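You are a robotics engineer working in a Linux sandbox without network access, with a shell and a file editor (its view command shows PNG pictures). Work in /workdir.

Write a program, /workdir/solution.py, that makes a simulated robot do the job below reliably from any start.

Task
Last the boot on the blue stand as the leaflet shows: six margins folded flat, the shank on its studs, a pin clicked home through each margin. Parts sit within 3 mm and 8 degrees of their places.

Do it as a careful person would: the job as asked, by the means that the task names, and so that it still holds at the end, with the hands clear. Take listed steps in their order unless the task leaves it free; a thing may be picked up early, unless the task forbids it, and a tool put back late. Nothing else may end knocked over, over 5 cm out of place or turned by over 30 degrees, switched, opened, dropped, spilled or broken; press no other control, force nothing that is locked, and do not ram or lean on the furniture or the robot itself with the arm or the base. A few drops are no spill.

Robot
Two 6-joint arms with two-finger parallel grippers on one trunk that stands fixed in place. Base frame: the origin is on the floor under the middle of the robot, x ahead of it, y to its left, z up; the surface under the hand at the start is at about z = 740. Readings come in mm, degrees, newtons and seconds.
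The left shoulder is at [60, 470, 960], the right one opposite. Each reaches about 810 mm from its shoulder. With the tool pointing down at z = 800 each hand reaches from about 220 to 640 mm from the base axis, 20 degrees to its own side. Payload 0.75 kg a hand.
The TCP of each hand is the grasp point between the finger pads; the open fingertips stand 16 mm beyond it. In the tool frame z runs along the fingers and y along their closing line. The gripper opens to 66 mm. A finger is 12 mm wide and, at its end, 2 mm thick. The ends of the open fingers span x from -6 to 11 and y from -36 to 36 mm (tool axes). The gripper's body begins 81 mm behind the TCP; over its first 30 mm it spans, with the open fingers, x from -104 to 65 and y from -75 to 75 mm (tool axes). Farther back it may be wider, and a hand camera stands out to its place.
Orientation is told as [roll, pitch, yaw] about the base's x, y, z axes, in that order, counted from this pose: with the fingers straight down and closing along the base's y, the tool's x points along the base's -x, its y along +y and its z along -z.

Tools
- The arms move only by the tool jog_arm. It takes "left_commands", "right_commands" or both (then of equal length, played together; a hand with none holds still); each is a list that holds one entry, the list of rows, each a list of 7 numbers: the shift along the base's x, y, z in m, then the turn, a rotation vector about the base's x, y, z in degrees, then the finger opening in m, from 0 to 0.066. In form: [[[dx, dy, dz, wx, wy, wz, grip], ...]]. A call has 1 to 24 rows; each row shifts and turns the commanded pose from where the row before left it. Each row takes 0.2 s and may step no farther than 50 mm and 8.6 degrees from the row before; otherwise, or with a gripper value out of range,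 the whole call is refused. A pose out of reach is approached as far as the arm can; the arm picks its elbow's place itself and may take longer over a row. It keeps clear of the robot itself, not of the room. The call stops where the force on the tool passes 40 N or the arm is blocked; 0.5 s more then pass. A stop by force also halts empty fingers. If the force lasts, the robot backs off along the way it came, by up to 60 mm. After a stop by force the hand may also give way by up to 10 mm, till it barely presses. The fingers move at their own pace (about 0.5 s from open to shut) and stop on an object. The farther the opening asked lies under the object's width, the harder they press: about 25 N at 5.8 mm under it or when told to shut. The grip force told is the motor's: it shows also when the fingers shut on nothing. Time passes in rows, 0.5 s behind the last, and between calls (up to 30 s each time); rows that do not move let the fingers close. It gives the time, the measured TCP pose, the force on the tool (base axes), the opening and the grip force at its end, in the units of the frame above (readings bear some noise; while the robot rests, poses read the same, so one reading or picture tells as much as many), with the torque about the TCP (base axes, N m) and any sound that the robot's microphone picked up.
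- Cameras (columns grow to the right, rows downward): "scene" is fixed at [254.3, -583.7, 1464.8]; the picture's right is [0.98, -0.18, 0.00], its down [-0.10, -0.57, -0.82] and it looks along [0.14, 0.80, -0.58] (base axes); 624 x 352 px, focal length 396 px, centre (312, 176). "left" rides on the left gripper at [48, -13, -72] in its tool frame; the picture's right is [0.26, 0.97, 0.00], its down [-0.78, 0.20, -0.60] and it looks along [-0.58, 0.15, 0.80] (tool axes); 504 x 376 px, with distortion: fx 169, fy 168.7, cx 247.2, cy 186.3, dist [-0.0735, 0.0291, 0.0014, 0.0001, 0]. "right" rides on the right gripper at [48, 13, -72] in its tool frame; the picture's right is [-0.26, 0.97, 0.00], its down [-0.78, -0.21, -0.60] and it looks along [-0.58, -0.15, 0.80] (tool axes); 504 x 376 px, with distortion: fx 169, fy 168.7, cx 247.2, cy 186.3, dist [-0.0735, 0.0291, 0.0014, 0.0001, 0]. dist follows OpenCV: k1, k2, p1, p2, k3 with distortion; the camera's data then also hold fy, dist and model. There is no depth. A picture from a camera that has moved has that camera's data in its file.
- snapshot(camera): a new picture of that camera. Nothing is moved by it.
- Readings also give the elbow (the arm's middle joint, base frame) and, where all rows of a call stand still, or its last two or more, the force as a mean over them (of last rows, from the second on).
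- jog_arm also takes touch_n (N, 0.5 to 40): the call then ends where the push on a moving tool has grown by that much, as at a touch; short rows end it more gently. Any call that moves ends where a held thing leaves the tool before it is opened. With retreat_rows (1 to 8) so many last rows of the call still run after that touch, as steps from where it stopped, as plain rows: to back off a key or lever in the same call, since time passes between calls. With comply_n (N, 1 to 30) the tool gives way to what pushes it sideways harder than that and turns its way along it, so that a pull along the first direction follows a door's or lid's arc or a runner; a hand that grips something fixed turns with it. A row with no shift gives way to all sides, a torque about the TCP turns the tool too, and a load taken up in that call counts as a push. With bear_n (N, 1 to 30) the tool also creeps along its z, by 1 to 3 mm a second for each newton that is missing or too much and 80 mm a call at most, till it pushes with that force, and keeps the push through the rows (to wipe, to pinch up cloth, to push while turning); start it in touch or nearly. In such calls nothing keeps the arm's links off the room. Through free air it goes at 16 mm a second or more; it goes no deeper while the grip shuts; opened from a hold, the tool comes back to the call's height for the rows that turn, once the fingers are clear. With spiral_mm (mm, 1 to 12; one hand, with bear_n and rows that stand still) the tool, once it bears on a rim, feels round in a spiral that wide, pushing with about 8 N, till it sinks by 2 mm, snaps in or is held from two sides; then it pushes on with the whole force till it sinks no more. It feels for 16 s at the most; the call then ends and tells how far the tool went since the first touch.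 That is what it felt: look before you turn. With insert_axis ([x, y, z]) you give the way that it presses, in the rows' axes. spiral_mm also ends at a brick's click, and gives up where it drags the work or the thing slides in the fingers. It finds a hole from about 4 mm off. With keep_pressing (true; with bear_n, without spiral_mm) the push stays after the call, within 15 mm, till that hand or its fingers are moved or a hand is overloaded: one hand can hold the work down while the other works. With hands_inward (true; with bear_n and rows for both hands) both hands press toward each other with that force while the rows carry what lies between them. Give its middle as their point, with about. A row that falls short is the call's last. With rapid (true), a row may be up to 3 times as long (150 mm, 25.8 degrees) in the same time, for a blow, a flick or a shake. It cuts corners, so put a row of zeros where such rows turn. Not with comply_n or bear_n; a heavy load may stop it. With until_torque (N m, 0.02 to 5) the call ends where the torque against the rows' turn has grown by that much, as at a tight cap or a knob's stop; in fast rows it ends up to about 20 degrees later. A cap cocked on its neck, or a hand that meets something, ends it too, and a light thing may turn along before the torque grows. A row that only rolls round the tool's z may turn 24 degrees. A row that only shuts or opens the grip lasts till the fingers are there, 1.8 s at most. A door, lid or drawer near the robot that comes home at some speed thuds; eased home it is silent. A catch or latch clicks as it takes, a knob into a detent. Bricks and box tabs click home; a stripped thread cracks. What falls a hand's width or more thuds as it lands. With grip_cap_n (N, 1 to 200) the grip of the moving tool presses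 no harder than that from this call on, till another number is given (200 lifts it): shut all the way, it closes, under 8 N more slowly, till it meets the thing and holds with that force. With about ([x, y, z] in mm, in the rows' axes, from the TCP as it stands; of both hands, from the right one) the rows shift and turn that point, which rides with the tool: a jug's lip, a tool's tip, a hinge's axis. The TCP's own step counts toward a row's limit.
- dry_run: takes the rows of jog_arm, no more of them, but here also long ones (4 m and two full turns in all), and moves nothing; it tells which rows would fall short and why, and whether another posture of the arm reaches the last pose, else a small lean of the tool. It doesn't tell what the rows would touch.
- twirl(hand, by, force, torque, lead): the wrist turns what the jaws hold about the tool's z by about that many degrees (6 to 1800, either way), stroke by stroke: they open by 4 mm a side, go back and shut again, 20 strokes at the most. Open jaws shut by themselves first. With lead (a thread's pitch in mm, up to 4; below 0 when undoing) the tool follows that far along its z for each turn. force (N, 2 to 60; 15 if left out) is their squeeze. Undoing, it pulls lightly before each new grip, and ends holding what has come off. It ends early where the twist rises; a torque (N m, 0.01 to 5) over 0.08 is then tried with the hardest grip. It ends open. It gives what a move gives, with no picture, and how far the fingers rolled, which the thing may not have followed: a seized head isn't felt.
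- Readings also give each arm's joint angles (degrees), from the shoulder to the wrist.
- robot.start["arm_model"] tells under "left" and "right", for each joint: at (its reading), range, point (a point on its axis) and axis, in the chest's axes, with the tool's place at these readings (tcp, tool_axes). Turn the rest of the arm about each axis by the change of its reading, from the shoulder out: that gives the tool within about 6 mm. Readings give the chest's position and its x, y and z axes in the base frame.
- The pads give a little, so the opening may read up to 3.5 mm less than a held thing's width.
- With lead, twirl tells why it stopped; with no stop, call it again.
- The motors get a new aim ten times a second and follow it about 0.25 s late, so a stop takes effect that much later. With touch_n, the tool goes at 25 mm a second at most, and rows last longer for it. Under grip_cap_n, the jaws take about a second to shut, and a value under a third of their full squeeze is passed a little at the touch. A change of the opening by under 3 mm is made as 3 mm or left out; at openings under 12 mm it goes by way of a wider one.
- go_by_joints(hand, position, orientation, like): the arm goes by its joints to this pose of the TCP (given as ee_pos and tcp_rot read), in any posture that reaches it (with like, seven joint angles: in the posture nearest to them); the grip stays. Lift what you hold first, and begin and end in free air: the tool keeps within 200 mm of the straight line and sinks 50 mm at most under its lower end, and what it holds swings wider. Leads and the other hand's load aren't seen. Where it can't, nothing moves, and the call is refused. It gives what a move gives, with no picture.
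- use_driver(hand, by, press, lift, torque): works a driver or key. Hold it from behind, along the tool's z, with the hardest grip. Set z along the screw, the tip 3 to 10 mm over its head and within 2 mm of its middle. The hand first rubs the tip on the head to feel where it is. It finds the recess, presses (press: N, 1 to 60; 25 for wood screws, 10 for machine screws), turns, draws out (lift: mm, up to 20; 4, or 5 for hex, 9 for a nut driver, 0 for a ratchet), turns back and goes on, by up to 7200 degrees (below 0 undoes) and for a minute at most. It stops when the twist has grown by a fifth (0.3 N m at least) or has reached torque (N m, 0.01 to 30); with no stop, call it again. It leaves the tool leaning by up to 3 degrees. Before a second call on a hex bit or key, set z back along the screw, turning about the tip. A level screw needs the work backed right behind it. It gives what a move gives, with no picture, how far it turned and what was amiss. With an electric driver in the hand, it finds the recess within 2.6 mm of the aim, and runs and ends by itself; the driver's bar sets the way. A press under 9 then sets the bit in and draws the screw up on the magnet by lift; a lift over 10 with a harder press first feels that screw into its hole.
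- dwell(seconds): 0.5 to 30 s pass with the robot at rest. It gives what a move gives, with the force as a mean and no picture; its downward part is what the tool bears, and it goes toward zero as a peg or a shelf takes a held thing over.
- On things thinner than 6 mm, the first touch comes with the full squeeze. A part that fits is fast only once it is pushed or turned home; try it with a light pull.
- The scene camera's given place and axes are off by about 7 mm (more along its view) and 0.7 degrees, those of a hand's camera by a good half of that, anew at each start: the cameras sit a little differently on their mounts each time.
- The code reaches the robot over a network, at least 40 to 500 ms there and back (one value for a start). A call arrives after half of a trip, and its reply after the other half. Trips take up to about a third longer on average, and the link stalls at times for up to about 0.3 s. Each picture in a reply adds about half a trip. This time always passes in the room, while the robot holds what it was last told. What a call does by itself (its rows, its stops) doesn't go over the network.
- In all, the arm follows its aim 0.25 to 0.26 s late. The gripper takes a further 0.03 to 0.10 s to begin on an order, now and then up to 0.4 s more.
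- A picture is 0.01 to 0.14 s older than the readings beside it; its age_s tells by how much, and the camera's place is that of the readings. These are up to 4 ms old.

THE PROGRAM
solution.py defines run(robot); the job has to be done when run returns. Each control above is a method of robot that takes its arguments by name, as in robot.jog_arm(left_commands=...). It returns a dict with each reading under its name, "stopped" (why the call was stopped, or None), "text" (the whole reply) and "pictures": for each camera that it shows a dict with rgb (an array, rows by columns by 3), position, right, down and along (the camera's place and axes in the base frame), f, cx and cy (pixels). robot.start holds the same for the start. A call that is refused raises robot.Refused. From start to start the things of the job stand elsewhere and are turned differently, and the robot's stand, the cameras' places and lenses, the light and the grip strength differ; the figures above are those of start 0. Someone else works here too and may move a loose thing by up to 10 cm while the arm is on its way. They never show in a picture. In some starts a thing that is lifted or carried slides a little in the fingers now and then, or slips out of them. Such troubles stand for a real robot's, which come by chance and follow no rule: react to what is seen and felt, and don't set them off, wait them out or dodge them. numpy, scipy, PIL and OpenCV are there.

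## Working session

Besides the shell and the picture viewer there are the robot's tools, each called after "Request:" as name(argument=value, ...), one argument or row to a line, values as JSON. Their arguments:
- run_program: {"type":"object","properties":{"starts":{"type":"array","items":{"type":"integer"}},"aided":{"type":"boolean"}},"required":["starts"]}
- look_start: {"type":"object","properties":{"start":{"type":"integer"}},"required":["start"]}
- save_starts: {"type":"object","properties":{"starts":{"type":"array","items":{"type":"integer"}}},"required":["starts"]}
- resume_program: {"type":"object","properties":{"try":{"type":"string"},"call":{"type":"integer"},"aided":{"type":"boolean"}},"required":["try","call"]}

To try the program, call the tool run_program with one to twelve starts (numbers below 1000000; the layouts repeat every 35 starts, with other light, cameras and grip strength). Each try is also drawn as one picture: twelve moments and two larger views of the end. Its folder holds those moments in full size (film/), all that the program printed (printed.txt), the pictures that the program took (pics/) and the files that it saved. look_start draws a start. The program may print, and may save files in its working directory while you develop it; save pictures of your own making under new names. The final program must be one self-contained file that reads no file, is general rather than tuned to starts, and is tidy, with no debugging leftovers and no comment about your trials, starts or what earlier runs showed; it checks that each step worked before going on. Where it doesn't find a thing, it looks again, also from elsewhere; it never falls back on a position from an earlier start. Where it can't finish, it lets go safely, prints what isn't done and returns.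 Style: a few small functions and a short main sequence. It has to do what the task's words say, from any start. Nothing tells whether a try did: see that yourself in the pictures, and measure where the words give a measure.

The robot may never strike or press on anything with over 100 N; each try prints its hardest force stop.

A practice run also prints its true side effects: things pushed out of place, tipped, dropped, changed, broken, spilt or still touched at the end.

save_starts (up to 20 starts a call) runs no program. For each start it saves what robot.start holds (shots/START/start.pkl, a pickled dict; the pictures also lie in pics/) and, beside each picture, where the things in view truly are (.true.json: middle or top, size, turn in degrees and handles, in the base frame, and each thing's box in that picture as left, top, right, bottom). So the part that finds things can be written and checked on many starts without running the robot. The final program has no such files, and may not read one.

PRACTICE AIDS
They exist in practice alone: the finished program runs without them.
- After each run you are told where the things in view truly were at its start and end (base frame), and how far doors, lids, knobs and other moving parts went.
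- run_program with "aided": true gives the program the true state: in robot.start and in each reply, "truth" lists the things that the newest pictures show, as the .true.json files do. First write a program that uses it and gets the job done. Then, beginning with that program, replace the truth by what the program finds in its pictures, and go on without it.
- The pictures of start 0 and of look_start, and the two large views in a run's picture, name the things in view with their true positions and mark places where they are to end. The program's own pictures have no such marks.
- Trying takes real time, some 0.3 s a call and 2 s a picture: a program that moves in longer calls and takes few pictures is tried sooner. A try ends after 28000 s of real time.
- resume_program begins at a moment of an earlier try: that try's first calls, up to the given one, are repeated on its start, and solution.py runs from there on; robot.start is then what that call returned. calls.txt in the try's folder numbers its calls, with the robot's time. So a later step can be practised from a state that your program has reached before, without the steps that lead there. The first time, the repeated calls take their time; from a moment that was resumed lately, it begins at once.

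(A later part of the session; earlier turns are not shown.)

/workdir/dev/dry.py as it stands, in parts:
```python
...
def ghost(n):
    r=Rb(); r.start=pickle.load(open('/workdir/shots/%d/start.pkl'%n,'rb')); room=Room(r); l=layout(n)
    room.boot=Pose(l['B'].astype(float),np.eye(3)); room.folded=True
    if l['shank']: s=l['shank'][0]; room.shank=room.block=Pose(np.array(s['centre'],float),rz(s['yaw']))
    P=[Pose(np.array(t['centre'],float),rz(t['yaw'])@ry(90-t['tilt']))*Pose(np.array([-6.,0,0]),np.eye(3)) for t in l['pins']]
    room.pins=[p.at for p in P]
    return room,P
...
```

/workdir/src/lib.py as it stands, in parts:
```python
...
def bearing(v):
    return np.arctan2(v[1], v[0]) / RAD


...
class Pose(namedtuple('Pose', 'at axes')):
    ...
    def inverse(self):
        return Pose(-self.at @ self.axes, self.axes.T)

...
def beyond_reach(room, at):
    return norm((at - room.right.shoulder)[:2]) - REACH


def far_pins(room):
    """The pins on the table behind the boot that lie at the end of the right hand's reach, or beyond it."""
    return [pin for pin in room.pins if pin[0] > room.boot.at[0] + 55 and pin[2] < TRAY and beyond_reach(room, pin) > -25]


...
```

```bash
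cd /workdir && for r in 035_start192 035_start227 035_start262 035_start297 035_start332 035_start194; do echo "== $r"; grep '^\[' runs/$r/printed.txt | grep 'locate_pin\|rake\|take \|TROUBLE\|lay_down\|survey' | cut -c1-190 | head -24; done
```

```text
== 035_start192
[57 108s] survey v26 shank [542.3 -18.  762. ] y-87 e0 block [542.9 -18.1 762. ] y-90 e0 pins [[590.0, 64.0, 746.0], [495.0, -171.0, 746.0], [492.0, 13.0, 769.0], [474.0, -121.0, 745.0], [50
[61 122s] locate_pin v28 [588.9  62.5 746.4] y-174 e0 shaft [0.0, 0.01, 0.47, 0.3] TRUE [583.0, 60.0, 746.0] y-174.0 t90
[87 164s] take right h-89 t-42 w12.2 held [35.8  0.  39.7] a-138 TRUE [543.0, -20.0, 762.0] y-90.0 t0
[87 164s] cheapest cost 13.6 (the rake does not reach the pin)
[127 248s] rake [589.  63. 746.]
[166 321s] survey v44 shank [544.4 -17.3 762. ] y-93 e0 block [543. -18. 762.] y-90 e0 pins [[495.0, -171.0, 746.0], [473.0, -121.0, 746.0], [584.0, 17.0, 747.0], [492.0, 12.0, 770.0], [508.
[174 349s] locate_pin v47 [583.4  15.3 747.9] y120 e0 shaft [0.1, 0.0, 0.0, 0.0, 0.1, 0.0, 0.16, 0.0, 0.0, 0.0] TRUE [581.0, 19.0, 746.0] y30.0 t90
[191 368s] take NOT HELD right h40 t45
[197 385s]   TROUBLE in locate_pin a pin is not plain to see
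[229 445s] survey v63 shank [546.  -19.1 762. ] y-69 e0 block [537.1 -23.4 762. ] y-90 e0 pins [[496.0, -172.0, 745.0], [486.0, 6.0, 771.0], [474.0, -122.0, 745.0], [502.0, -66.0, 753.0], [6
[238 471s] locate_pin v67 [651.1  39.6 747.4] y-90 e0 shaft [0.06, 0.0, 0.0, 0.0, 0.06, 0.0, 0.21, 0.0, 0.0, 0.41, 0.07, 0.0, 0.2, 0.0, 0.0, 0.0, 0.43, 0.05] TRUE [651.0, 44.0, 746.0] y1.0 t
[244 488s]   TROUBLE in cheapest the shank cannot serve as a rake
[277 547s] survey v82 shank [546.  -19.1 762. ] y-69 e0 block [536.4 -23.4 762. ] y-91 e0 pins [[473.0, -121.0, 746.0], [502.0, -66.0, 753.0], [650.0, 42.0, 747.0], [495.0, -170.0, 746.0], [
[284 568s] locate_pin v85 [650.6  38.6 747.8] y-91 e0 shaft [0.08, 0.0, 0.0, 0.0, 0.09, 0.0, 0.19, 0.0, 0.0, 0.54] TRUE [651.0, 44.0, 746.0] y1.0 t90
[290 584s]   TROUBLE in cheapest the shank cannot serve as a rake
[323 644s] survey v100 shank [546.  -19.1 762. ] y-69 e0 block [537.  -23.2 762. ] y-90 e0 pins [[495.0, -171.0, 747.0], [651.0, 41.0, 747.0], [486.0, 7.0, 769.0], [474.0, -121.0, 746.0], [5
[332 670s] locate_pin v104 [651.2  39.6 747.5] y-90 e0 shaft [0.08, 0.0, 0.0, 0.0, 0.08, 0.0, 0.22, 0.0, 0.0, 0.45, 0.08, 0.0, 0.22, 0.0, 0.0, 0.0, 0.45, 0.02] TRUE [651.0, 44.0, 746.0] y1.0
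[338 687s]   TROUBLE in cheapest the shank cannot serve as a rake
== 035_start227
[57 120s] survey v26 shank [542.7 -18.1 762. ] y-87 e0 block [543.3 -18.1 762. ] y-90 e0 pins [[590.0, 64.0, 746.0], [492.0, 12.0, 768.0], [474.0, -122.0, 745.0], [496.0, -171.0, 746.0], [50
[61 135s] locate_pin v28 [587.   59.9 747.2] y-174 e0 shaft [0.0, 0.01, 0.38, 0.27] TRUE [583.0, 60.0, 746.0] y-174.0 t90
[84 178s] take right h-89 t-42 w12.2 held [34.1  0.  39.6] a-138 TRUE [543.0, -20.0, 762.0] y-90.0 t0
[84 178s] cheapest cost 13.2 (the rake does not reach the pin)
[130 274s] rake [587.  60. 747.]
[176 360s] survey v44 shank [544.6 -16.  762. ] y-87 e0 block [543.9 -18.  762. ] y-90 e0 pins [[495.0, -171.0, 746.0], [492.0, 12.0, 770.0], [474.0, -122.0, 745.0], [582.0, 13.0, 747.0], [5
[184 389s] locate_pin v47 [581.7  11.  748.7] y111 e0 shaft [0.0, 0.0, 0.11, 0.0, 0.12, 0.01, 0.05, 0.0, 0.0, 0.0] TRUE [580.0, 17.0, 746.0] y19.0 t90
[201 410s] take NOT HELD right h31 t45
[207 428s]   TROUBLE in locate_pin a pin is not plain to see
[239 494s] survey v63 shank [511.5 -22.8 762. ] y-141 e0 block [508.1  -9.9 762. ] y-120 e0 pins [[495.0, -171.0, 746.0], [479.0, 43.0, 769.0], [466.0, -37.0, 752.0], [474.0, -122.0, 745.0],
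[247 522s] locate_pin v66 [624.4  29.3 746.7] y90 e0 shaft [0.01, 0.0, 0.09, 0.0, 0.07, 0.0, 0.03, 0.0, 0.0, 0.02] TRUE [625.0, 34.0, 746.0] y0.0 t90
[252 534s]   TROUBLE in cheapest the shank cannot serve as a rake
[285 599s] survey v81 shank [511.5 -22.8 762. ] y-141 e0 block [508.   -8.9 762. ] y-120 e0 pins [[473.0, -121.0, 745.0], [495.0, -171.0, 746.0], [624.0, 31.0, 747.0], [465.0, -36.0, 753.0],
[291 618s] locate_pin v83 [623.4  28.3 747.4] y89 e0 shaft [0.26, 0.0, 0.01, 0.0] TRUE [625.0, 34.0, 746.0] y0.0 t90
[297 637s]   TROUBLE in cheapest the shank cannot serve as a rake
[330 704s] survey v98 shank [513.1 -21.5 762. ] y-141 e0 block [508.8  -9.7 762. ] y-120 e0 pins [[495.0, -171.0, 746.0], [479.0, 43.0, 768.0], [624.0, 31.0, 747.0], [474.0, -121.0, 746.0], 
[335 721s] locate_pin v100 [623.5  28.2 747.1] y87 e0 shaft [0.27, 0.0, 0.01, 0.0] TRUE [625.0, 34.0, 746.0] y0.0 t90
[341 740s]   TROUBLE in cheapest the shank cannot serve as a rake
== 035_start262
[57 122s] survey v26 shank [542.1 -17.1 762. ] y-87 e0 block [542.8 -16.4 762. ] y-89 e0 pins [[589.0, 65.0, 746.0], [494.0, -170.0, 746.0], [491.0, 14.0, 769.0], [473.0, -120.0, 745.0], [50
[61 136s] locate_pin v28 [586.8  62.7 746.8] y-173 e0 shaft [0.0, 0.0, 0.37, 0.34] TRUE [583.0, 60.0, 746.0] y-174.0 t90
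[83 179s] take right h-89 t-42 w12.0 held [34.9 -0.  39.9] a-137 TRUE [543.0, -20.0, 762.0] y-90.0 t0
[83 179s] cheapest cost 13.9 (the rake does not reach the pin)
[133 280s] rake [587.  63. 747.]
[174 362s] survey v44 shank [542.2 -19.1 762. ] y-87 e0 block [542.4 -16.4 762. ] y-89 e0 pins [[580.0, 13.0, 747.0], [494.0, -170.0, 747.0], [491.0, 14.0, 770.0], [473.0, -120.0, 745.0], [5
[180 385s] locate_pin v46 [579.9  13.2 746.8] y103 e0 shaft [0.16, 0.01, 0.0, 0.02] TRUE [580.0, 16.0, 746.0] y13.0 t90
[205 430s] take right h-90 t-42 w12.3 held [34.9  0.  38.7] a-138 TRUE [544.0, -22.0, 762.0] y-90.0 t0
[205 430s] cheapest cost 30.1 (the rake does not reach the pin)
[232 488s] rake [580.  13. 747.]
[270 567s] survey v62 shank [544.2 -19.  762. ] y-87 e0 block [539.6 -30.7 762. ] y-96 e0 pins [[494.0, -170.0, 746.0], [491.0, 5.0, 769.0], [472.0, -120.0, 745.0], [580.0, -35.0, 747.0], [4
[276 589s] locate_pin v64 [579.8 -35.3 748.4] y114 e0 shaft [0.03, 0.0, 0.29, 0.12] TRUE [579.0, -33.0, 746.0] y23.0 t90
[294 615s] take NOT HELD right h69 t55
[301 635s] locate_pin v67 [580.  -35.1 746.9] y113 e0 shaft [0.2, 0.13, 0.02, 0.0] TRUE [579.0, -33.0, 746.0] y22.0 t90
[314 656s] take NOT HELD right h88 t55
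[320 676s] locate_pin v70 [580.3 -34.4 746.3] y112 e0 shaft [0.19, 0.26, 0.04, 0.0] TRUE [579.0, -33.0, 746.0] y22.0 t90
[336 701s] take right h12 t35 w30.6 held [ 6.6 -7.8  9.4] a-29 TRUE [579.0, -33.0, 746.0] y22.0 t90
[344 719s] lay_down right h160 t31 [361.7 -78.2 746. ] y-98 e0
[351 741s]   TROUBLE in locate_shank the shank is not plain to see
[383 808s] survey v86 shank [515.7 -24.9 762. ] y-93 e0 block [525.4 -40.  762. ] y-98 e0 pins [[495.0, -170.0, 746.0], [477.0, -3.0, 769.0], [473.0, -121.0, 745.0], [486.0, -79.0, 753.0], [
[399 846s] take right h72 t30 w12.0 held [ 3.3  0.  14.4] a-30 TRUE [517.0, -27.0, 762.0] y-93.0 t0
[408 860s] lay_down right h59 t30 [396.5  61.9 742. ] y-121 e0
[416 887s] locate_pin v91 [477.   -2.5 769.9] y-1 e-89 shaft [0.0, 0.02, 0.0, 0.01] TRUE [478.0, -6.0, 764.0] y165.0 t0
[471 1009s] take right h74 t55 w10.5 held [ 0.6 -0.  10.3] a35 TRUE [478.0, -6.0, 764.0] y165.0 t0
== 035_start297
[57 107s] survey v26 shank [538.5 -20.5 762. ] y-87 e0 block [541.2 -20.1 762. ] y-90 e0 pins [[587.0, 62.0, 746.0], [490.0, 11.0, 769.0], [492.0, -173.0, 746.0], [471.0, -124.0, 745.0], [50
[61 120s] locate_pin v28 [585.5  59.4 746.8] y-175 e0 shaft [0.0, 0.0, 0.33, 0.21] TRUE [583.0, 60.0, 746.0] y-174.0 t90
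[81 158s] take right h-90 t-42 w11.8 held [33.5 -0.  39.9] a-138 TRUE [543.0, -20.0, 762.0] y-90.0 t0
[81 158s] cheapest cost 13.9 (the rake does not reach the pin)
[120 242s] rake [585.  59. 747.]
[161 316s] survey v44 shank [538.  -29.4 762. ] y-93 e0 block [540.7 -20.4 762. ] y-90 e0 pins [[493.0, -173.0, 746.0], [489.0, 10.0, 770.0], [581.0, 15.0, 747.0], [471.0, -124.0, 745.0], [5
[167 338s] locate_pin v46 [580.   14.1 747.1] y116 e0 shaft [0.02, 0.0, 0.21, 0.02] TRUE [580.0, 20.0, 746.0] y26.0 t90
[184 359s] take right h36 t45 w21.3 held [ 4.7 -9.6 10.9] a130 TRUE [580.0, 20.0, 746.0] y26.0 t90
[193 374s] lay_down right h-41 t52 [ 394.4 -153.7  746. ] y40 e0
[215 408s] take right h69 t35 w11.8 held [ 3.5 -0.  15.5] a-35 TRUE [542.0, -32.0, 762.0] y-96.0 t0
[224 421s] lay_down right h80 t34 [394.6  57.4 742. ] y-99 e0
[232 447s] locate_pin v52 [488.2   7.2 769.6] y-2 e-90 shaft [0.0, 0.18, 0.0, 0.04] TRUE [491.0, 7.0, 764.0] y172.0 t0
[289 557s] take left h-17 t55 w10.7 held [4.  0.  9.6] a35 TRUE [491.0, 7.0, 764.0] y172.0 t0
[297 577s] lay_down left h-161 t-35 [394.4  58.5 746. ] y20 e0
[304 597s] locate_pin v55 [502.3 -68.  752. ] y78 e0 shaft [0.58, 0.8, 0.02, 0.0] TRUE [506.0, -62.0, 752.0] y172.0 t91
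[322 617s] take right h-2 t25 w30.3 held [ 8.5 -8.7  9.1] a146 TRUE [506.0, -62.0, 752.0] y172.0 t91
[330 634s] lay_down right h-179 t35 [359.9 -84.  746. ] y-100 e0
[360 692s] survey v69 shank [538.  -29.4 762. ] y-93 e0 block [540.1 -23.6 762. ] y-92 e0 pins [[394.0, 63.0, 750.0], [493.0, -173.0, 746.0], [471.0, -124.0, 745.0], [405.0, -150.0, 746.0], 
== 035_start332
[57 110s] survey v26 shank [540.1 -18.7 762. ] y-87 e0 block [542.1 -18.  762. ] y-90 e0 pins [[588.0, 64.0, 746.0], [472.0, -121.0, 745.0], [491.0, 12.0, 769.0], [494.0, -171.0, 746.0], [50
[61 124s] locate_pin v28 [587.1  62.5 746.7] y-174 e0 shaft [0.28, 0.14, 0.0, 0.0] TRUE [583.0, 60.0, 746.0] y-174.0 t90
[77 158s] take right h-90 t-42 w12.1 held [34.7 -0.  39.4] a-138 TRUE [543.0, -20.0, 762.0] y-90.0 t0
[77 158s] cheapest cost 14.4 (the rake does not reach the pin)
[118 244s] rake [587.  63. 747.]
[159 318s] survey v44 shank [540.2 -20.7 762. ] y-87 e0 block [542.4 -18.1 762. ] y-90 e0 pins [[494.0, -171.0, 746.0], [472.0, -121.0, 746.0], [491.0, 12.0, 770.0], [582.0, 17.0, 747.0], [5
[167 346s] locate_pin v47 [582.1  15.6 747.5] y119 e0 shaft [0.1, 0.01, 0.0, 0.0, 0.1, 0.01, 0.1, 0.0, 0.0, 0.0] TRUE [581.0, 19.0, 746.0] y28.0 t90
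[184 365s] take NOT HELD right h39 t45
[191 384s]   TROUBLE in locate_pin a pin is not plain to see
[223 444s] survey v63 shank [504.1  -7.7 762. ] y-117 e0 block [507.8  -8.  762. ] y-119 e0 pins [[494.0, -171.0, 746.0], [478.0, 44.0, 770.0], [627.0, 32.0, 747.0], [354.0, 187.0, 747.0], [
[230 464s] locate_pin v66 [627.6  32.6 746.1] y79 e0 shaft [0.1, 0.0, 0.0, 0.0, 0.0, 0.0, 0.04, 0.09, 0.0, 0.13] TRUE [629.0, 36.0, 746.0] y-10.0 t90
[251 500s] take right h-118 t-42 w11.8 held [33.6 -0.  39.6] a-138 TRUE [507.0, -9.0, 762.0] y-119.0 t0
[286 572s] rake [628.  33. 746.]
[325 646s] survey v82 shank [505.9  -8.6 762. ] y-117 e0 block [505.4  -9.8 762. ] y-120 e0 pins [[495.0, -171.0, 746.0], [476.0, 42.0, 770.0], [580.0, -40.0, 747.0], [354.0, 187.0, 747.0], 
[331 666s] locate_pin v84 [580.4 -39.5 746. ] y83 e0 shaft [0.01, 0.0, 0.19, 0.16] TRUE [582.0, -36.0, 746.0] y-7.0 t90
[344 686s] take right h71 t55 w10.7 held [ 3.3 -0.  12.9] a125 TRUE [582.0, -36.0, 746.0] y-7.0 t90
[352 703s] lay_down right h40 t54 [395.7 130.  746. ] y40 e0
[373 735s] take right h62 t30 w11.8 held [ 4.7  0.  14.4] a-31 TRUE [508.0, -8.0, 762.0] y-119.0 t0
[381 748s] lay_down right h119 t31 [365.8 -46.6 742. ] y-61 e0
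[388 773s] locate_pin v90 [474.8  43.1 769.2] y4 e-89 shaft [0.0, 0.0, 0.0, 0.0] TRUE [477.0, 41.0, 764.0] y143.0 t0
[456 909s] take right h79 t55 w10.4 held [2.2 0.  9. ] a35 TRUE [477.0, 41.0, 764.0] y143.0 t0
[466 932s] lay_down right h140 t-35 [395.8 -76.2 746. ] y-40 e0
[495 988s] survey v104 shank [505.9  -8.6 762. ] y-117 e0 block [503.7 -12.9 762. ] y-121 e0 pins [[494.0, -171.0, 746.0], [403.0, -82.0, 745.0], [354.0, 187.0, 747.0], [394.0, 130.0, 747.0]
== 035_start194
[57 119s] survey v26 shank [542.6  -1.8 762. ] y-81 e0 block [544.6  -2.2 762. ] y-83 e0 pins [[447.0, -124.0, 746.0], [376.0, -34.0, 747.0], [641.0, 70.0, 746.0], [507.0, 19.0, 754.0], [355
[61 135s] locate_pin v28 [643.1  73.5 746. ] y95 e0 shaft [0.17, 0.09, 0.0, 0.01] TRUE [644.0, 73.0, 746.0] y100.0 t90
[80 173s] take right h-83 t-42 w12.1 held [34.5 -0.  39.8] a-137 TRUE [547.0, -5.0, 762.0] y-83.0 t0
[80 173s] cheapest cost 38.5 (the rake does not reach the pin)
[104 231s] rake [643.  74. 746.]
[144 313s] survey v44 shank [544.6  -1.4 762. ] y-81 e0 block [543.9  -2.1 762. ] y-83 e0 pins [[621.0, 59.0, 746.0], [447.0, -124.0, 746.0], [376.0, -34.0, 747.0], [354.0, 7.0, 747.0], [506
[151 336s] locate_pin v47 [622.2  61.9 745.5] y92 e0 shaft [0.12, 0.0, 0.03, 0.0, 0.13, 0.0, 0.19, 0.03, 0.0, 0.0] TRUE [624.0, 62.0, 746.0] y-176.0 t90
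[176 379s] take right h-83 t-42 w12.1 held [33.8  0.  39.8] a-138 TRUE [549.0, -3.0, 762.0] y-83.0 t0
[176 379s] cheapest cost 18.5 (the rake does not reach the pin)
[226 479s] rake [622.  62. 745.]
[263 559s] survey v63 shank [547.9   3.1 762. ] y-81 e0 block [544.   -1.6 762. ] y-83 e0 pins [[447.0, -124.0, 746.0], [355.0, 7.0, 747.0], [600.0, 44.0, 746.0], [376.0, -34.0, 747.0], [505
[267 571s] locate_pin v65 [601.9  46.1 746.1] y92 e0 shaft [0.21, 0.0, 0.01, 0.0] TRUE [603.0, 47.0, 746.0] y-176.0 t90
[273 590s] cheapest cost 13.7 (the shank cannot serve as a rake)
[280 604s]   TROUBLE in take the right arm does not reach that far
[312 671s] survey v81 shank [548.2   1.2 762. ] y-81 e0 block [544.   -1.6 762. ] y-83 e0 pins [[505.0, 20.0, 754.0], [447.0, -124.0, 746.0], [375.0, -33.0, 749.0], [354.0, 8.0, 748.0], [599
[319 693s] locate_pin v84 [601.9  45.9 745.7] y94 e0 shaft [0.05, 0.0, 0.02, 0.0, 0.02, 0.04, 0.02, 0.05, 0.0, 0.22] TRUE [603.0, 47.0, 746.0] y-176.0 t90
[324 705s] cheapest cost 14.2 (the shank cannot serve as a rake)
[329 716s]   TROUBLE in take the right arm does not reach that far
[362 782s] survey v100 shank [546.3   0.8 762. ] y-81 e0 block [544.1  -2.3 762. ] y-83 e0 pins [[354.0, 7.0, 746.0], [375.0, -35.0, 747.0], [447.0, -125.0, 746.0], [600.0, 44.0, 745.0], [34
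[369 806s] locate_pin v103 [601.6  45.5 746. ] y93 e0 shaft [0.06, 0.0, 0.01, 0.0, 0.01, 0.0, 0.03, 0.06, 0.0, 0.3] TRUE [603.0, 47.0, 746.0] y-176.0 t90
[374 817s] cheapest cost 12.5 (the shank cannot serve as a rake)
[396 847s] take right h-84 t-42 w11.8 held [33.5 -0.  40.6] a-138 TRUE [552.0, 0.0, 762.0] y-83.0 t0
[432 931s] rake [602.  45. 746.]
[476 1015s] survey v119 shank [506.6 173.8 921. ] y-159 e0 block [543.5   3.  762. ] y-82 e0 pins [[447.0, -125.0, 746.0], [375.0, -34.0, 747.0], [354.0, 7.0, 747.0], [585.0, 3.0, 745.0], [3
```

```bash
cd /workdir && sed -n '/raking in pins/,$p' src_v5/p6_handle.py; for r in 033_start122 033_start124 034_start157 034_start159; do echo "== $r"; grep '^\[' runs/$r/printed.txt | grep 'locate_pin\|rake\|take \|TROUBLE\|lay_down' | cut -c1-170 | head -14; done
```

```text
# ---------------------------------------------------------------- raking in pins that lie out of reach

REACH = 685.      # how far from its shoulder, seen from above, the right hand grips a pin with ease


def beyond_reach(room, at):
    return norm((at - room.right.shoulder)[:2]) - REACH


def stranded_pins(room):
    """The pins behind the boot that neither hand will get at once other pins stand on the sole."""
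    later = copy(room)
    later.pinned = [3, 4, 5, 0, 1]
    return [pin for pin in room.pins if pin[0] > room.boot.at[0] and pin[2] < RAILS and beyond_reach(room, pin) > 15
            and all(option[0] > 35 for option in grip_options(later, PIN, Pose(pin + [3, 3, 0], np.eye(3))))]


def take_rake(room):
    """Grip the shank by one end, so aslant that it will hang from the outstretched hand. Gives the pose of that grip."""
    arm, shank, distance = room.right, locate_shank(room, room.shank), room.obstacles()
    tools = [grip_pose(SHANK, shank, half, -42).moved(39 * rz(half) @ shank.axes[:, 0] - 3 * UP) for half in (0, 180)]
    _, tool = cheapest(((strain(arm, tool.moved(6 * UP), distance, 26), tool) for tool in tools), 'the shank cannot serve as a rake')
    if not take(arm, room, SHANK, shank, tool):
        raise Trouble('the right hand gets no grip on the end of the shank')
    return shank * arm.held.inverse()


def stroke_options(room, pin, end):
    """Cost, the tool pose that has the rake's end on the table behind a pin, and the pull from there."""
    arm, distance, floor = room.right, room.obstacles(but=pin), np.r_[pin[:2], TABLE + 2]
    for way in (-rz(angle)[:, 0] for angle in range(20, 101, 5)):
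        pull = way * np.clip(beyond_reach(room, pin) / max(0.5, way[:2] @ unit((arm.shoulder - pin)[:2])), 35, 80)
        track = np.linspace(floor, floor + pull, 6)[:, None] + level_grid(ORIGIN, (18, 18), 9.).reshape(-1, 3)
        crowded = 150 * np.mean(distance(track.reshape(-1, 3)) < 1.9) + max(0, beyond_reach(room, pin + pull)) / 4
        for aside, tilt, behind in product(range(-30, 31, 10), (60, 64, 68, 72), (24, 18, 14, 11, 8)):
            tool = placed(end, floor - behind * way, attitude(bearing(-way) + aside, tilt))
            cost = strain(arm, tool, distance, 12) + strain(arm, tool.moved(pull + behind * way), distance, 12) / 2
            yield cost + crowded + (aside / 12) ** 2 + ((tilt - 60) / 6) ** 2 + ((24 - behind) / 4) ** 2, tool, pull + behind * way


def rake(room, pin):
    """Draw a pin nearer with three strokes side by side."""
    arm = room.right
    end = max(arm.held(SHANK.ends), key=lambda point: point[2])
    _, tool, pull = cheapest(stroke_options(room, pin, end), 'the rake does not reach the pin')
    travel(arm, room, tool.moved(HOVER + pull / 3))
    for aside in (0, 12, -12):
        start = tool.moved(aside * np.cross(UP, unit(pull)))
        if joints_for(arm.shoulder, start) is not None:
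            arm.glide(start.moved(22 * UP))
            arm.settle(start.moved(22 * UP), end, 1.)
            arm.glide(start.moved(2 * UP), step=3, touching=True)
            floor = arm.touch(end, 3.)
            arm.relax()
            arm.glide(tool.moved(pull + (floor - TABLE) * UP), step=3, touching=True)
            arm.rise(22)
            check_hold(arm)


def put_back(room, grip):
    """Set the held part down where it was taken."""
    arm = room.right
    travel(arm, room, grip.moved(HOVER))
    arm.glide(grip.moved(8 * UP))
    arm.settle(grip.moved(8 * UP))
    arm.glide(grip.moved(UP), step=3, touching=True)
    let_go(arm)


def rake_in(room):
    """Borrow the shank to draw nearer the pins that no hand reaches."""
    while room.rakings < 5 and stranded_pins(room):
        room.rakings += 1
        pins, grip = stranded_pins(room), take_rake(room)
        for pin in pins:
            rake(room, pin)
        put_back(room, grip)
        look_round(room)


== 033_start122
[152 261s] take right h-89 t-42 w12.0 held [34.   0.  39.1] a-138 TRUE [543.0, -20.0, 762.0] y-90.0 t0
[152 261s] cheapest cost 14.5 (the rake does not reach the pin)
[198 343s] rake [588.  63. 747.]
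[257 454s] take right h76 t40 w11.8 held [ 3.9 -0.  15.9] a-40 TRUE [543.0, -20.0, 762.0] y-90.0 t0
[264 465s] lay_down right h80 t40 [395.3  95.6 742. ] y-100 e0
[286 505s] take left h80 t15 w11.8 held [ 3.8 -0.  15.2] a-15 TRUE [398.0, 97.0, 742.0] y-100.0 t0
[326 571s] locate_pin v56 [353.3 186.5 745.2] y-89 e0 shaft [0.02, 0.04, 0.3, 0.17] TRUE [356.0, 180.0, 746.0] y-88.0 t90
[342 594s] take left h91 t-35 w10.6 held [ 0.8  0.  10.2] a36 TRUE [356.0, 180.0, 746.0] y-88.0 t90
[366 634s] locate_pin v61 [ 471.4 -122.6  746. ] y179 e0 shaft [0.02, 0.01, 0.04, 0.42] TRUE [467.0, -123.0, 746.0] y179.0 t90
[381 650s] take right h-1 t15 w10.4 held [ 0.9 -0.  12. ] a-15 TRUE [467.0, -123.0, 746.0] y179.0 t90
[389 664s] lay_down right h80 t14 [361.3  -9.4 746. ] y-100 e0
[395 681s] locate_pin v64 [362.4  -8.  746. ] y-100 e0 shaft [0.02, 0.0, 0.22, 0.22] TRUE [364.0, -15.0, 746.0] y-10.0 t90
[404 696s] take left h80 t-35 w10.6 held [ 3.4  0.  12.2] a34 TRUE [364.0, -15.0, 746.0] y-10.0 t90
[430 746s] locate_pin v69 [489.3  11.8 771.2] y1 e-90 shaft [0.0, 0.02, 0.0, 0.05] TRUE [492.0, 10.0, 766.0] y173.0 t0
== 033_start124
[144 252s] take right h-83 t-42 w11.8 held [34.4 -0.  39.8] a-138 TRUE [547.0, -5.0, 762.0] y-83.0 t0
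[144 252s] cheapest cost 36.5 (the rake does not reach the pin)
[171 304s] rake [640.  69. 746.]
[237 424s] take right h-83 t-42 w12.0 held [35.2  0.  39.9] a-138 TRUE [547.0, -6.0, 762.0] y-84.0 t0
[237 424s] cheapest cost 16.7 (the rake does not reach the pin)
[281 505s] rake [605.  62. 747.]
[348 625s] take right h-83 t-42 w12.0 held [34.2  0.  39.3] a-138 TRUE [544.0, -5.0, 762.0] y-84.0 t0
[348 625s] cheapest cost 24.0 (the rake does not reach the pin)
[379 690s] rake [585.  25. 747.]
[443 807s] take right h82 t40 w11.8 held [ 4.7  0.  15.9] a-40 TRUE [543.0, -5.0, 762.0] y-83.0 t0
[450 818s] lay_down right h80 t40 [393.7  96.6 742. ] y-100 e0
[471 858s] take left h80 t15 w11.8 held [ 3.6 -0.  15.3] a-15 TRUE [398.0, 98.0, 742.0] y-101.0 t0
[473 869s]   TROUBLE in set_shank the shank has slipped
[485 893s] lay_down left h80 t16 [392.3  94.8 742. ] y-100 e0
== 034_start157
[158 264s] take right h-90 t-42 w11.9 held [34.   0.  40.2] a-138 TRUE [543.0, -20.0, 762.0] y-90.0 t0
[158 264s] cheapest cost 14.3 (the rake does not reach the pin)
[196 340s] rake [588.  64. 746.]
[260 456s] take right h75 t40 w11.9 held [ 4.6 -0.  15.5] a-40 TRUE [542.0, -19.0, 762.0] y-91.0 t0
[267 467s] lay_down right h81 t40 [396.2  97.3 742. ] y-100 e0
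[287 506s] take left h80 t15 w11.9 held [ 4.7 -0.  15. ] a-15 TRUE [398.0, 98.0, 742.0] y-100.0 t0
[334 580s] locate_pin v56 [353.3 187.8 746.3] y-89 e0 shaft [0.03, 0.0, 0.39, 0.3] TRUE [356.0, 180.0, 746.0] y-88.0 t90
[350 607s] take left h91 t-35 w10.4 held [ 5.3  0.  13.5] a35 TRUE [356.0, 180.0, 746.0] y-88.0 t90
[374 649s] locate_pin v61 [ 471.7 -121.8  745.7] y178 e0 shaft [0.01, 0.0, 0.31, 0.35] TRUE [467.0, -123.0, 746.0] y179.0 t90
[388 665s] take right h-2 t15 w10.4 held [ 2.2 -0.  11.4] a-15 TRUE [467.0, -123.0, 746.0] y179.0 t90
[395 678s] lay_down right h80 t16 [360.4  -7.6 746. ] y-100 e0
[401 695s] locate_pin v64 [362.4  -6.3 746.5] y-100 e0 shaft [0.03, 0.0, 0.25, 0.18] TRUE [363.0, -14.0, 746.0] y-10.0 t90
[417 716s] take left h80 t-35 w10.7 held [ 3.1  0.  12. ] a35 TRUE [363.0, -14.0, 746.0] y-10.0 t90
[442 763s] locate_pin v69 [ 494.2 -170.8  745.7] y-77 e0 shaft [0.01, 0.03, 0.19, 0.48] TRUE [496.0, -178.0, 746.0] y-78.0 t90
== 034_start159
[157 260s] take right h-83 t-42 w12.2 held [35.5  0.  38.8] a-138 TRUE [547.0, -5.0, 762.0] y-83.0 t0
[157 260s] cheapest cost 37.5 (the rake does not reach the pin)
[178 306s] rake [640.  69. 746.]
[243 424s] take right h-84 t-42 w11.9 held [34.4 -0.  41.1] a-137 TRUE [550.0, -3.0, 762.0] y-84.0 t0
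[243 424s] cheapest cost 12.9 (the rake does not reach the pin)
[286 501s] rake [605.  46. 746.]
[351 618s] take right h66 t40 w11.9 held [ 3.3  0.  15.7] a-40 TRUE [550.0, 0.0, 762.0] y-84.0 t0
[358 628s] lay_down right h81 t40 [394.8  98.5 742. ] y-100 e0
[381 669s] take left h82 t15 w11.9 held [ 2.2 -0.  15.6] a-15 TRUE [399.0, 102.0, 742.0] y-99.0 t0
[417 730s] locate_pin v72 [347.2 211.1 747. ] y-112 e0 shaft [0.01, 0.02, 0.39, 0.05] TRUE [350.0, 205.0, 746.0] y-112.0 t90
[432 752s] take left h68 t-35 w10.5 held [ 4.6  0.  13. ] a36 TRUE [350.0, 205.0, 746.0] y-112.0 t90
[461 799s] locate_pin v77 [354.7   6.8 747.3] y-4 e0 shaft [0.35, 0.06, 0.01, 0.03] TRUE [364.0, 5.0, 746.0] y-5.0 t90
[475 814s] take left h-4 t15 w10.5 held [ 3.9  0.  11.3] a165 TRUE [364.0, 5.0, 746.0] y-5.0 t90
[482 826s] lay_down left h60 t16 [392.2 131.3 746. ] y60 e0
```

```bash
cd /workdir/dev && cat > r21.py <<'E'
from dry import *
for n in range(35):
    room,P=ghost(n)
    if room.block is None: print(n,'no block'); continue
    inv=room.block.inverse()
    far=far_pins(room)
    near=[(inv(p.at)[:2].round().tolist()) for p in P if p.at[2]<750 and abs(inv(p.at)[0])<52+35 and -120-50<inv(p.at)[1]<30+35]
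    print(n,'boot',room.boot.at[:2],'block',room.block.at[:2],'%.0f'%bearing(room.block.axes[:,0]),'far',[(p[:2].round().tolist(),inv(p)[:2].round().tolist(),round(beyond_reach(room,p))) for p in far],'near',near)
E
python r21.py; cat lay.py
```

```text
0 boot [462.7 274. ] block [493.  30.] -90 far [([574.0, 121.0], [-91.0, 81.0], 98)] near []
1 boot [462.7 274. ] block [400.  52.] -68 far [([558.0, 80.0], [33.0, 157.0], 57)] near [[12.0, 35.0], [-72.0, -54.0]]
2 boot [462.7 174. ] block [475. -90.] -87 far [] near []
3 boot [462.7 174. ] block [493. -70.] -90 far [] near [[-6.0, -149.0]]
4 boot [462.7 224. ] block [493. -20.] -90 far [([592.0, -44.0], [24.0, 99.0], -3)] near [[-34.0, -148.0]]
5 boot [462.7 174. ] block [493. -70.] -90 far [] near []
6 boot [462.7 174. ] block [ 477. -110.] -100 far [] near []
7 boot [512.7 224. ] block [543. -20.] -90 far [] near [[-54.0, -33.0], [81.0, -73.0]]
8 no block
9 boot [412.7 274. ] block [456.  33.] -90 far [] near [[58.0, 64.0]]
10 boot [462.7 174. ] block [493. -70.] -90 far [([583.0, -62.0], [-8.0, 90.0], -21)] near [[81.0, -97.0], [18.0, -138.0]]
11 boot [462.7 174. ] block [493. -70.] -90 far [([588.0, -46.0], [-24.0, 95.0], -8)] near [[17.0, 59.0]]
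12 boot [412.7 224. ] block [443. -20.] -90 far [] near [[51.0, -146.0], [-87.0, -161.0], [-52.0, -23.0]]
13 boot [412.7 274. ] block [443.  30.] -90 far [([530.0, 66.0], [-36.0, 87.0], 28)] near []
14 boot [412.7 224. ] block [455. -21.] -89 far [([484.0, 72.0], [-92.0, 31.0], 3), ([535.0, 91.0], [-111.0, 82.0], 50)] near []
15 boot [462.7 224. ] block [469. -16.] -89 far [([531.0, 44.0], [-58.0, 63.0], 12), ([541.0, 7.0], [-21.0, 73.0], -7)] near [[45.0, 62.0], [-58.0, 63.0]]
16 boot [412.7 224. ] block [478.   6.] -91 far [] near []
17 boot [512.7 224. ] block [543. -20.] -90 far [([589.0, 61.0], [-81.0, 46.0], 64)] near [[-81.0, 46.0]]
18 boot [462.7 174. ] block [493. -70.] -90 far [] near [[-12.0, -159.0]]
19 boot [512.7 224. ] block [547.  -5.] -83 far [([645.0, 67.0], [-60.0, 106.0], 109)] near []
20 boot [462.7 174. ] block [493. -70.] -90 far [([546.0, -9.0], [-61.0, 53.0], -15)] near [[-61.0, 53.0], [-34.0, -169.0], [-87.0, -151.0]]
21 boot [412.7 324. ] block [443.  80.] -90 far [] near [[85.0, 1.0]]
22 boot [412.7 224. ] block [443. -20.] -90 far [] near [[28.0, -168.0]]
23 boot [512.7 224. ] block [543. -20.] -90 far [] near [[-33.0, -162.0]]
24 boot [462.7 174. ] block [493. -70.] -90 far [([579.0, -24.0], [-46.0, 86.0], -1)] near [[5.0, 27.0], [74.0, 58.0], [48.0, -164.0]]
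25 boot [412.7 224. ] block [443. -20.] -90 far [] near [[-55.0, -50.0]]
26 boot [462.7 324. ] block [512.  93.] -93 far [] near [[15.0, -169.0]]
27 boot [462.7 174. ] block [479. -68.] -86 far [] near [[-75.0, -152.0]]
28 boot [462.7 224. ] block [493. -20.] -90 far [([646.0, 184.0], [-204.0, 153.0], 193), ([585.0, -53.0], [33.0, 92.0], -15)] near []
29 boot [412.7 324. ] block [443.  80.] -90 far [([538.0, -13.0], [93.0, 95.0], -24)] near [[80.0, -15.0], [-4.0, -163.0], [-61.0, -155.0]]
30 boot [462.7 174. ] block [493. -70.] -90 far [] near [[24.0, 54.0]]
31 boot [412.7 224. ] block [445. -36.] -92 far [([487.0, 68.0], [-105.0, 39.0], 2)] near [[-13.0, -148.0], [-81.0, -113.0]]
32 boot [462.7 174. ] block [493. -70.] -90 far [] near []
33 boot [462.7 174. ] block [509. -44.] -92 far [] near []
34 boot [412.7  24. ] block [ 443. -220.] -90 far [] near [[86.0, -112.0], [-80.0, -106.0]]
import json,glob,numpy as np
def layout(s):
    T=[]
    for f in sorted(glob.glob('/workdir/shots/%d/pics/*.true.json'%s)):
        for t in json.load(open(f))['things']:
            if not any(u['name']==t['name'] and u['centre']==t['centre'] for u in T): T.append(t)
    g=lambda n:[t for t in T if t['name']==n]
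    m=g('near waist margin'); B=np.array(m[0]['pivot'])+[31.7,-27,-2] if m else np.array(g('far waist margin')[0]['pivot'])+[-32.3,-27,-2]
    return dict(B=B,pins=g('red lasting pin'),shank=g('steel shank'),block=g('pin block'),leaf=g('lasting leaflet'),T=T)
if __name__=='__main__':
    for s in range(35):
        l=layout(s); f=lambda ts:' '.join('(%d,%d,%d|%d%s)'%(*t['centre'],t['yaw'],'' if t['tilt'] in(0,90) else ' t%d'%t['tilt']) for t in ts)
        print(s,l['B'][:2].round(),'S',f(l['shank']),'L',[ (np.array(t['centre'])-l['B'])[:2].round().tolist()+[t['yaw']] for t in l['leaf']],'P',f(l['pins']).replace(',746',''))
    print(l['leaf'])
    print(sorted({t['name'] for s in range(35) for t in layout(s)['T']}))
```

```bash
cd /workdir/dev && cat r9.py r17.py | head -50; cat ed.py; grep '^\[' ../runs/035_start177/printed.txt | grep 'locate_pin\|rake\|take \|TROUBLE\|lay_down\|survey' | cut -c1-190 | head -12; ls ../runs | wc -l; for r in ../runs/0*start{18,53,88,123}; do echo $r; grep '^\[' $r/printed.txt 2>/dev/null| grep 'rake\|survey' | cut -c1-250 | head -5; done
```

```text
from dry import *
CASES={2:(547,81,-146),18:(567,80,-76),17:(583,60,-174),19:(644,73,100),28:(641,188,139)}
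def case(n):
    room,P=ghost(n); x,y,a=CASES[n]
    p=Pose(np.array([x,y,746.]),rz(a))*Pose(np.array([-6.,0,0]),np.eye(3))
    room.pins=[q for q in room.pins if norm(q-p.at)>15]+[p.at]
    return room,p
if __name__=='__main__':
  for n in CASES:
    room,p=case(n)
    for d in ([0,0,0],[6,4,0]):
        O=sorted(grip_options(room,PIN,p.moved(d)),key=lambda o:o[0])
        print(n,d,[('%.0f'%c,a.side,att(t)) for c,a,t,r in O[:4]])
    # free orientation
    dist=room.obstacles(but=p.at); best=[]
    for arm in room.arms:
      for h,t,r in product(range(-180,180,10),range(0,66,5),range(-180,180,30)):
        tool=placed(TIP,p.at,attitude(h,t)@rz(r)); q=joints_for(arm.shoulder,tool)
        if q is None: continue
        m,ra,w=balls(arm,q,20); g=(dist(m)-ra); best.append((round(g[12:].min(),1),arm.side,h,t,r,round(stretch(arm,tool)),int(g[12:].argmin())))
    print('   ',sorted(best,reverse=True)[:5])
from dry import *
room,P=ghost(17)
print(room.block.at, [p.at.round() for p in P])
others=[p.at for p in P if p.at[0]<560]
for x,y,a in [(579,13,90),(579,-25,90),(579,-50,90),(579,-70,90),(579,-90,90),(588,-25,90),(595,-25,90),(595,-50,90),(595,0,90),(595,-25,45),(595,-25,0),(595,-25,135)]:
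    p=Pose(np.array([x,y,746.]),rz(a)); room.pins=others+[p.at]
    O=sorted(grip_options(room,PIN,p),key=lambda o:o[0])[:3]
    print(x,y,a,'beyond %.0f'%beyond_reach(room,p.at),['%s%s %s %.0f'%(o[1].side[0],'!'*o[3],att(o[2]),o[0]) for o in O])
def sub(f,a,b):
    f='/workdir/src/'+f; s=open(f).read(); assert s.count(a)==1,(f,a,s.count(a)); open(f,'w').write(s.replace(a,b))
def func(f,name,new):
    "replace a top-level function"
    import re
    f='/workdir/src/'+f; s=open(f).read(); m=re.search(r'^def %s\(.*?(?=\n\n\n|\Z)'%name,s,re.S|re.M); assert m,name
    open(f,'w').write(s[:m.start()]+new.strip('\n')+s[m.end():]+('\n\n\n' if m.end()==len(s) else ''))
[57 111s] survey v26 shank [483.2 -86.4 762. ] y-87 e0 block [485.9 -85.6 762. ] y-86 e0 pins [[548.0, -45.0, 748.0], [412.0, 49.0, 749.0], [452.0, -201.0, 747.0], [534.0, -193.0, 746.0], [5
[67 143s] locate_pin v29 [561.5  89.7 747.5] y-146 e0 shaft [0.0, 0.0, 0.07, 0.0, 0.0, 0.0, 0.01, 0.07, 0.0, 0.12] TRUE [547.0, 81.0, 746.0] y-146.0 t90
[85 176s] take right h-86 t-42 w12.2 held [32.8  0.  39.5] a-138 TRUE [475.0, -90.0, 762.0] y-87.0 t0
[118 243s] rake [561.  90. 747.]
[160 316s] survey v45 shank [485.2 -86.3 762. ] y-87 e0 block [485.2 -85.  762. ] y-86 e0 pins [[451.0, -201.0, 746.0], [411.0, 49.0, 749.0], [534.0, -193.0, 747.0], [547.0, -44.0, 748.0], [
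[165 334s] locate_pin v47 [570.9  49.6 746.9] y-136 e0 shaft [0.0, 0.01, 0.0, 0.16] TRUE [557.0, 40.0, 746.0] y-46.0 t90
[180 357s] take right h56 t45 w10.5 held [ 4.4  0.  11.4] a-46 TRUE [557.0, 40.0, 746.0] y-46.0 t90
[188 372s] lay_down right h100 t46 [354.9  84.  746. ] y-80 e0
[201 394s] take right h94 t20 w11.8 held [ 4.3  0.  15. ] a-20 TRUE [476.0, -90.0, 762.0] y-87.0 t0
[208 406s] lay_down right h120 t20 [322.7  48.3 742. ] y-60 e0
[238 462s] survey v64 shank [485.2 -86.3 762. ] y-87 e0 block [485.1 -84.9 762. ] y-86 e0 pins [[411.0, 49.0, 749.0], [451.0, -201.0, 746.0], [533.0, -193.0, 747.0], [547.0, -44.0, 748.0], [
98
../runs/0*start18
../runs/0*start53
../runs/030_start88
[57 115s] survey v26 shank [499.  -69.9 762. ] y-93 e0 pins [[571.0, -185.0, 746.0], [340.0, -56.0, 747.0], [501.0, -173.0, 747.0], [573.0, 84.0, 748.0], [350.0, 63.0, 746.0], [312.0, 43.0, 746.0]]
[566 1031s] survey v88 shank [499.  -69.9 762. ] y-93 e0 pins [[573.0, 86.0, 747.0]]
[605 1106s] survey v103 shank [499.  -69.9 762. ] y-93 e0 pins [[573.0, 85.0, 747.0]]
[644 1180s] survey v118 shank [499.  -69.9 762. ] y-93 e0 pins [[573.0, 86.0, 747.0]]
[683 1254s] survey v133 shank [499.  -69.9 762. ] y-93 e0 pins [[573.0, 86.0, 748.0]]
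../runs/032_start88
[57 115s] survey v26 shank [496.9 -69.7 762. ] y-93 e0 pins [[571.0, -184.0, 747.0], [340.0, -56.0, 747.0], [501.0, -173.0, 747.0], [573.0, 85.0, 748.0], [350.0, 63.0, 746.0], [312.0, 43.0, 746.0]]
[70 156s] plan the shank cannot serve as a rake 0.0 h-90 t-42 [ 498. -122.  768.] ()
[81 174s] plan the rake does not reach the pin 8.1 h70 t68 [567.  69. 832.] (array([-32.81, -90.16,  -0.  ]),)
[167 324s] survey v47 shank [498.9 -68.9 762. ] y-87 e0 pins [[571.0, -184.0, 746.0], [501.0, -173.0, 747.0], [340.0, -56.0, 747.0], [541.0, 58.0, 747.0], [349.0, 64.0, 746.0], [311.0, 43.0, 746.0]]
[200 387s] survey v60 shank [498.9 -69.8 762. ] y-93 e0 pins [[501.0, -173.0, 747.0], [571.0, -185.0, 746.0], [542.0, 59.0, 746.0], [339.0, -56.0, 748.0], [311.0, 43.0, 746.0], [349.0, 63.0, 747.0]]
../runs/033_start123
[57 120s] survey v26 shank [498.7 -69.8 762. ] y-93 e0 pins [[571.0, -185.0, 746.0], [340.0, -56.0, 748.0], [501.0, -173.0, 747.0], [573.0, 85.0, 747.0], [350.0, 63.0, 747.0], [312.0, 43.0, 746.0]]
[195 364s] rake [573.  85. 747.]
[237 442s] survey v44 shank [502.7 -70.  762. ] y-93 e0 pins [[571.0, -185.0, 746.0], [546.0, 17.0, 747.0], [500.0, -173.0, 748.0], [340.0, -56.0, 748.0], [349.0, 64.0, 747.0], [311.0, 43.0, 748.0]]
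```

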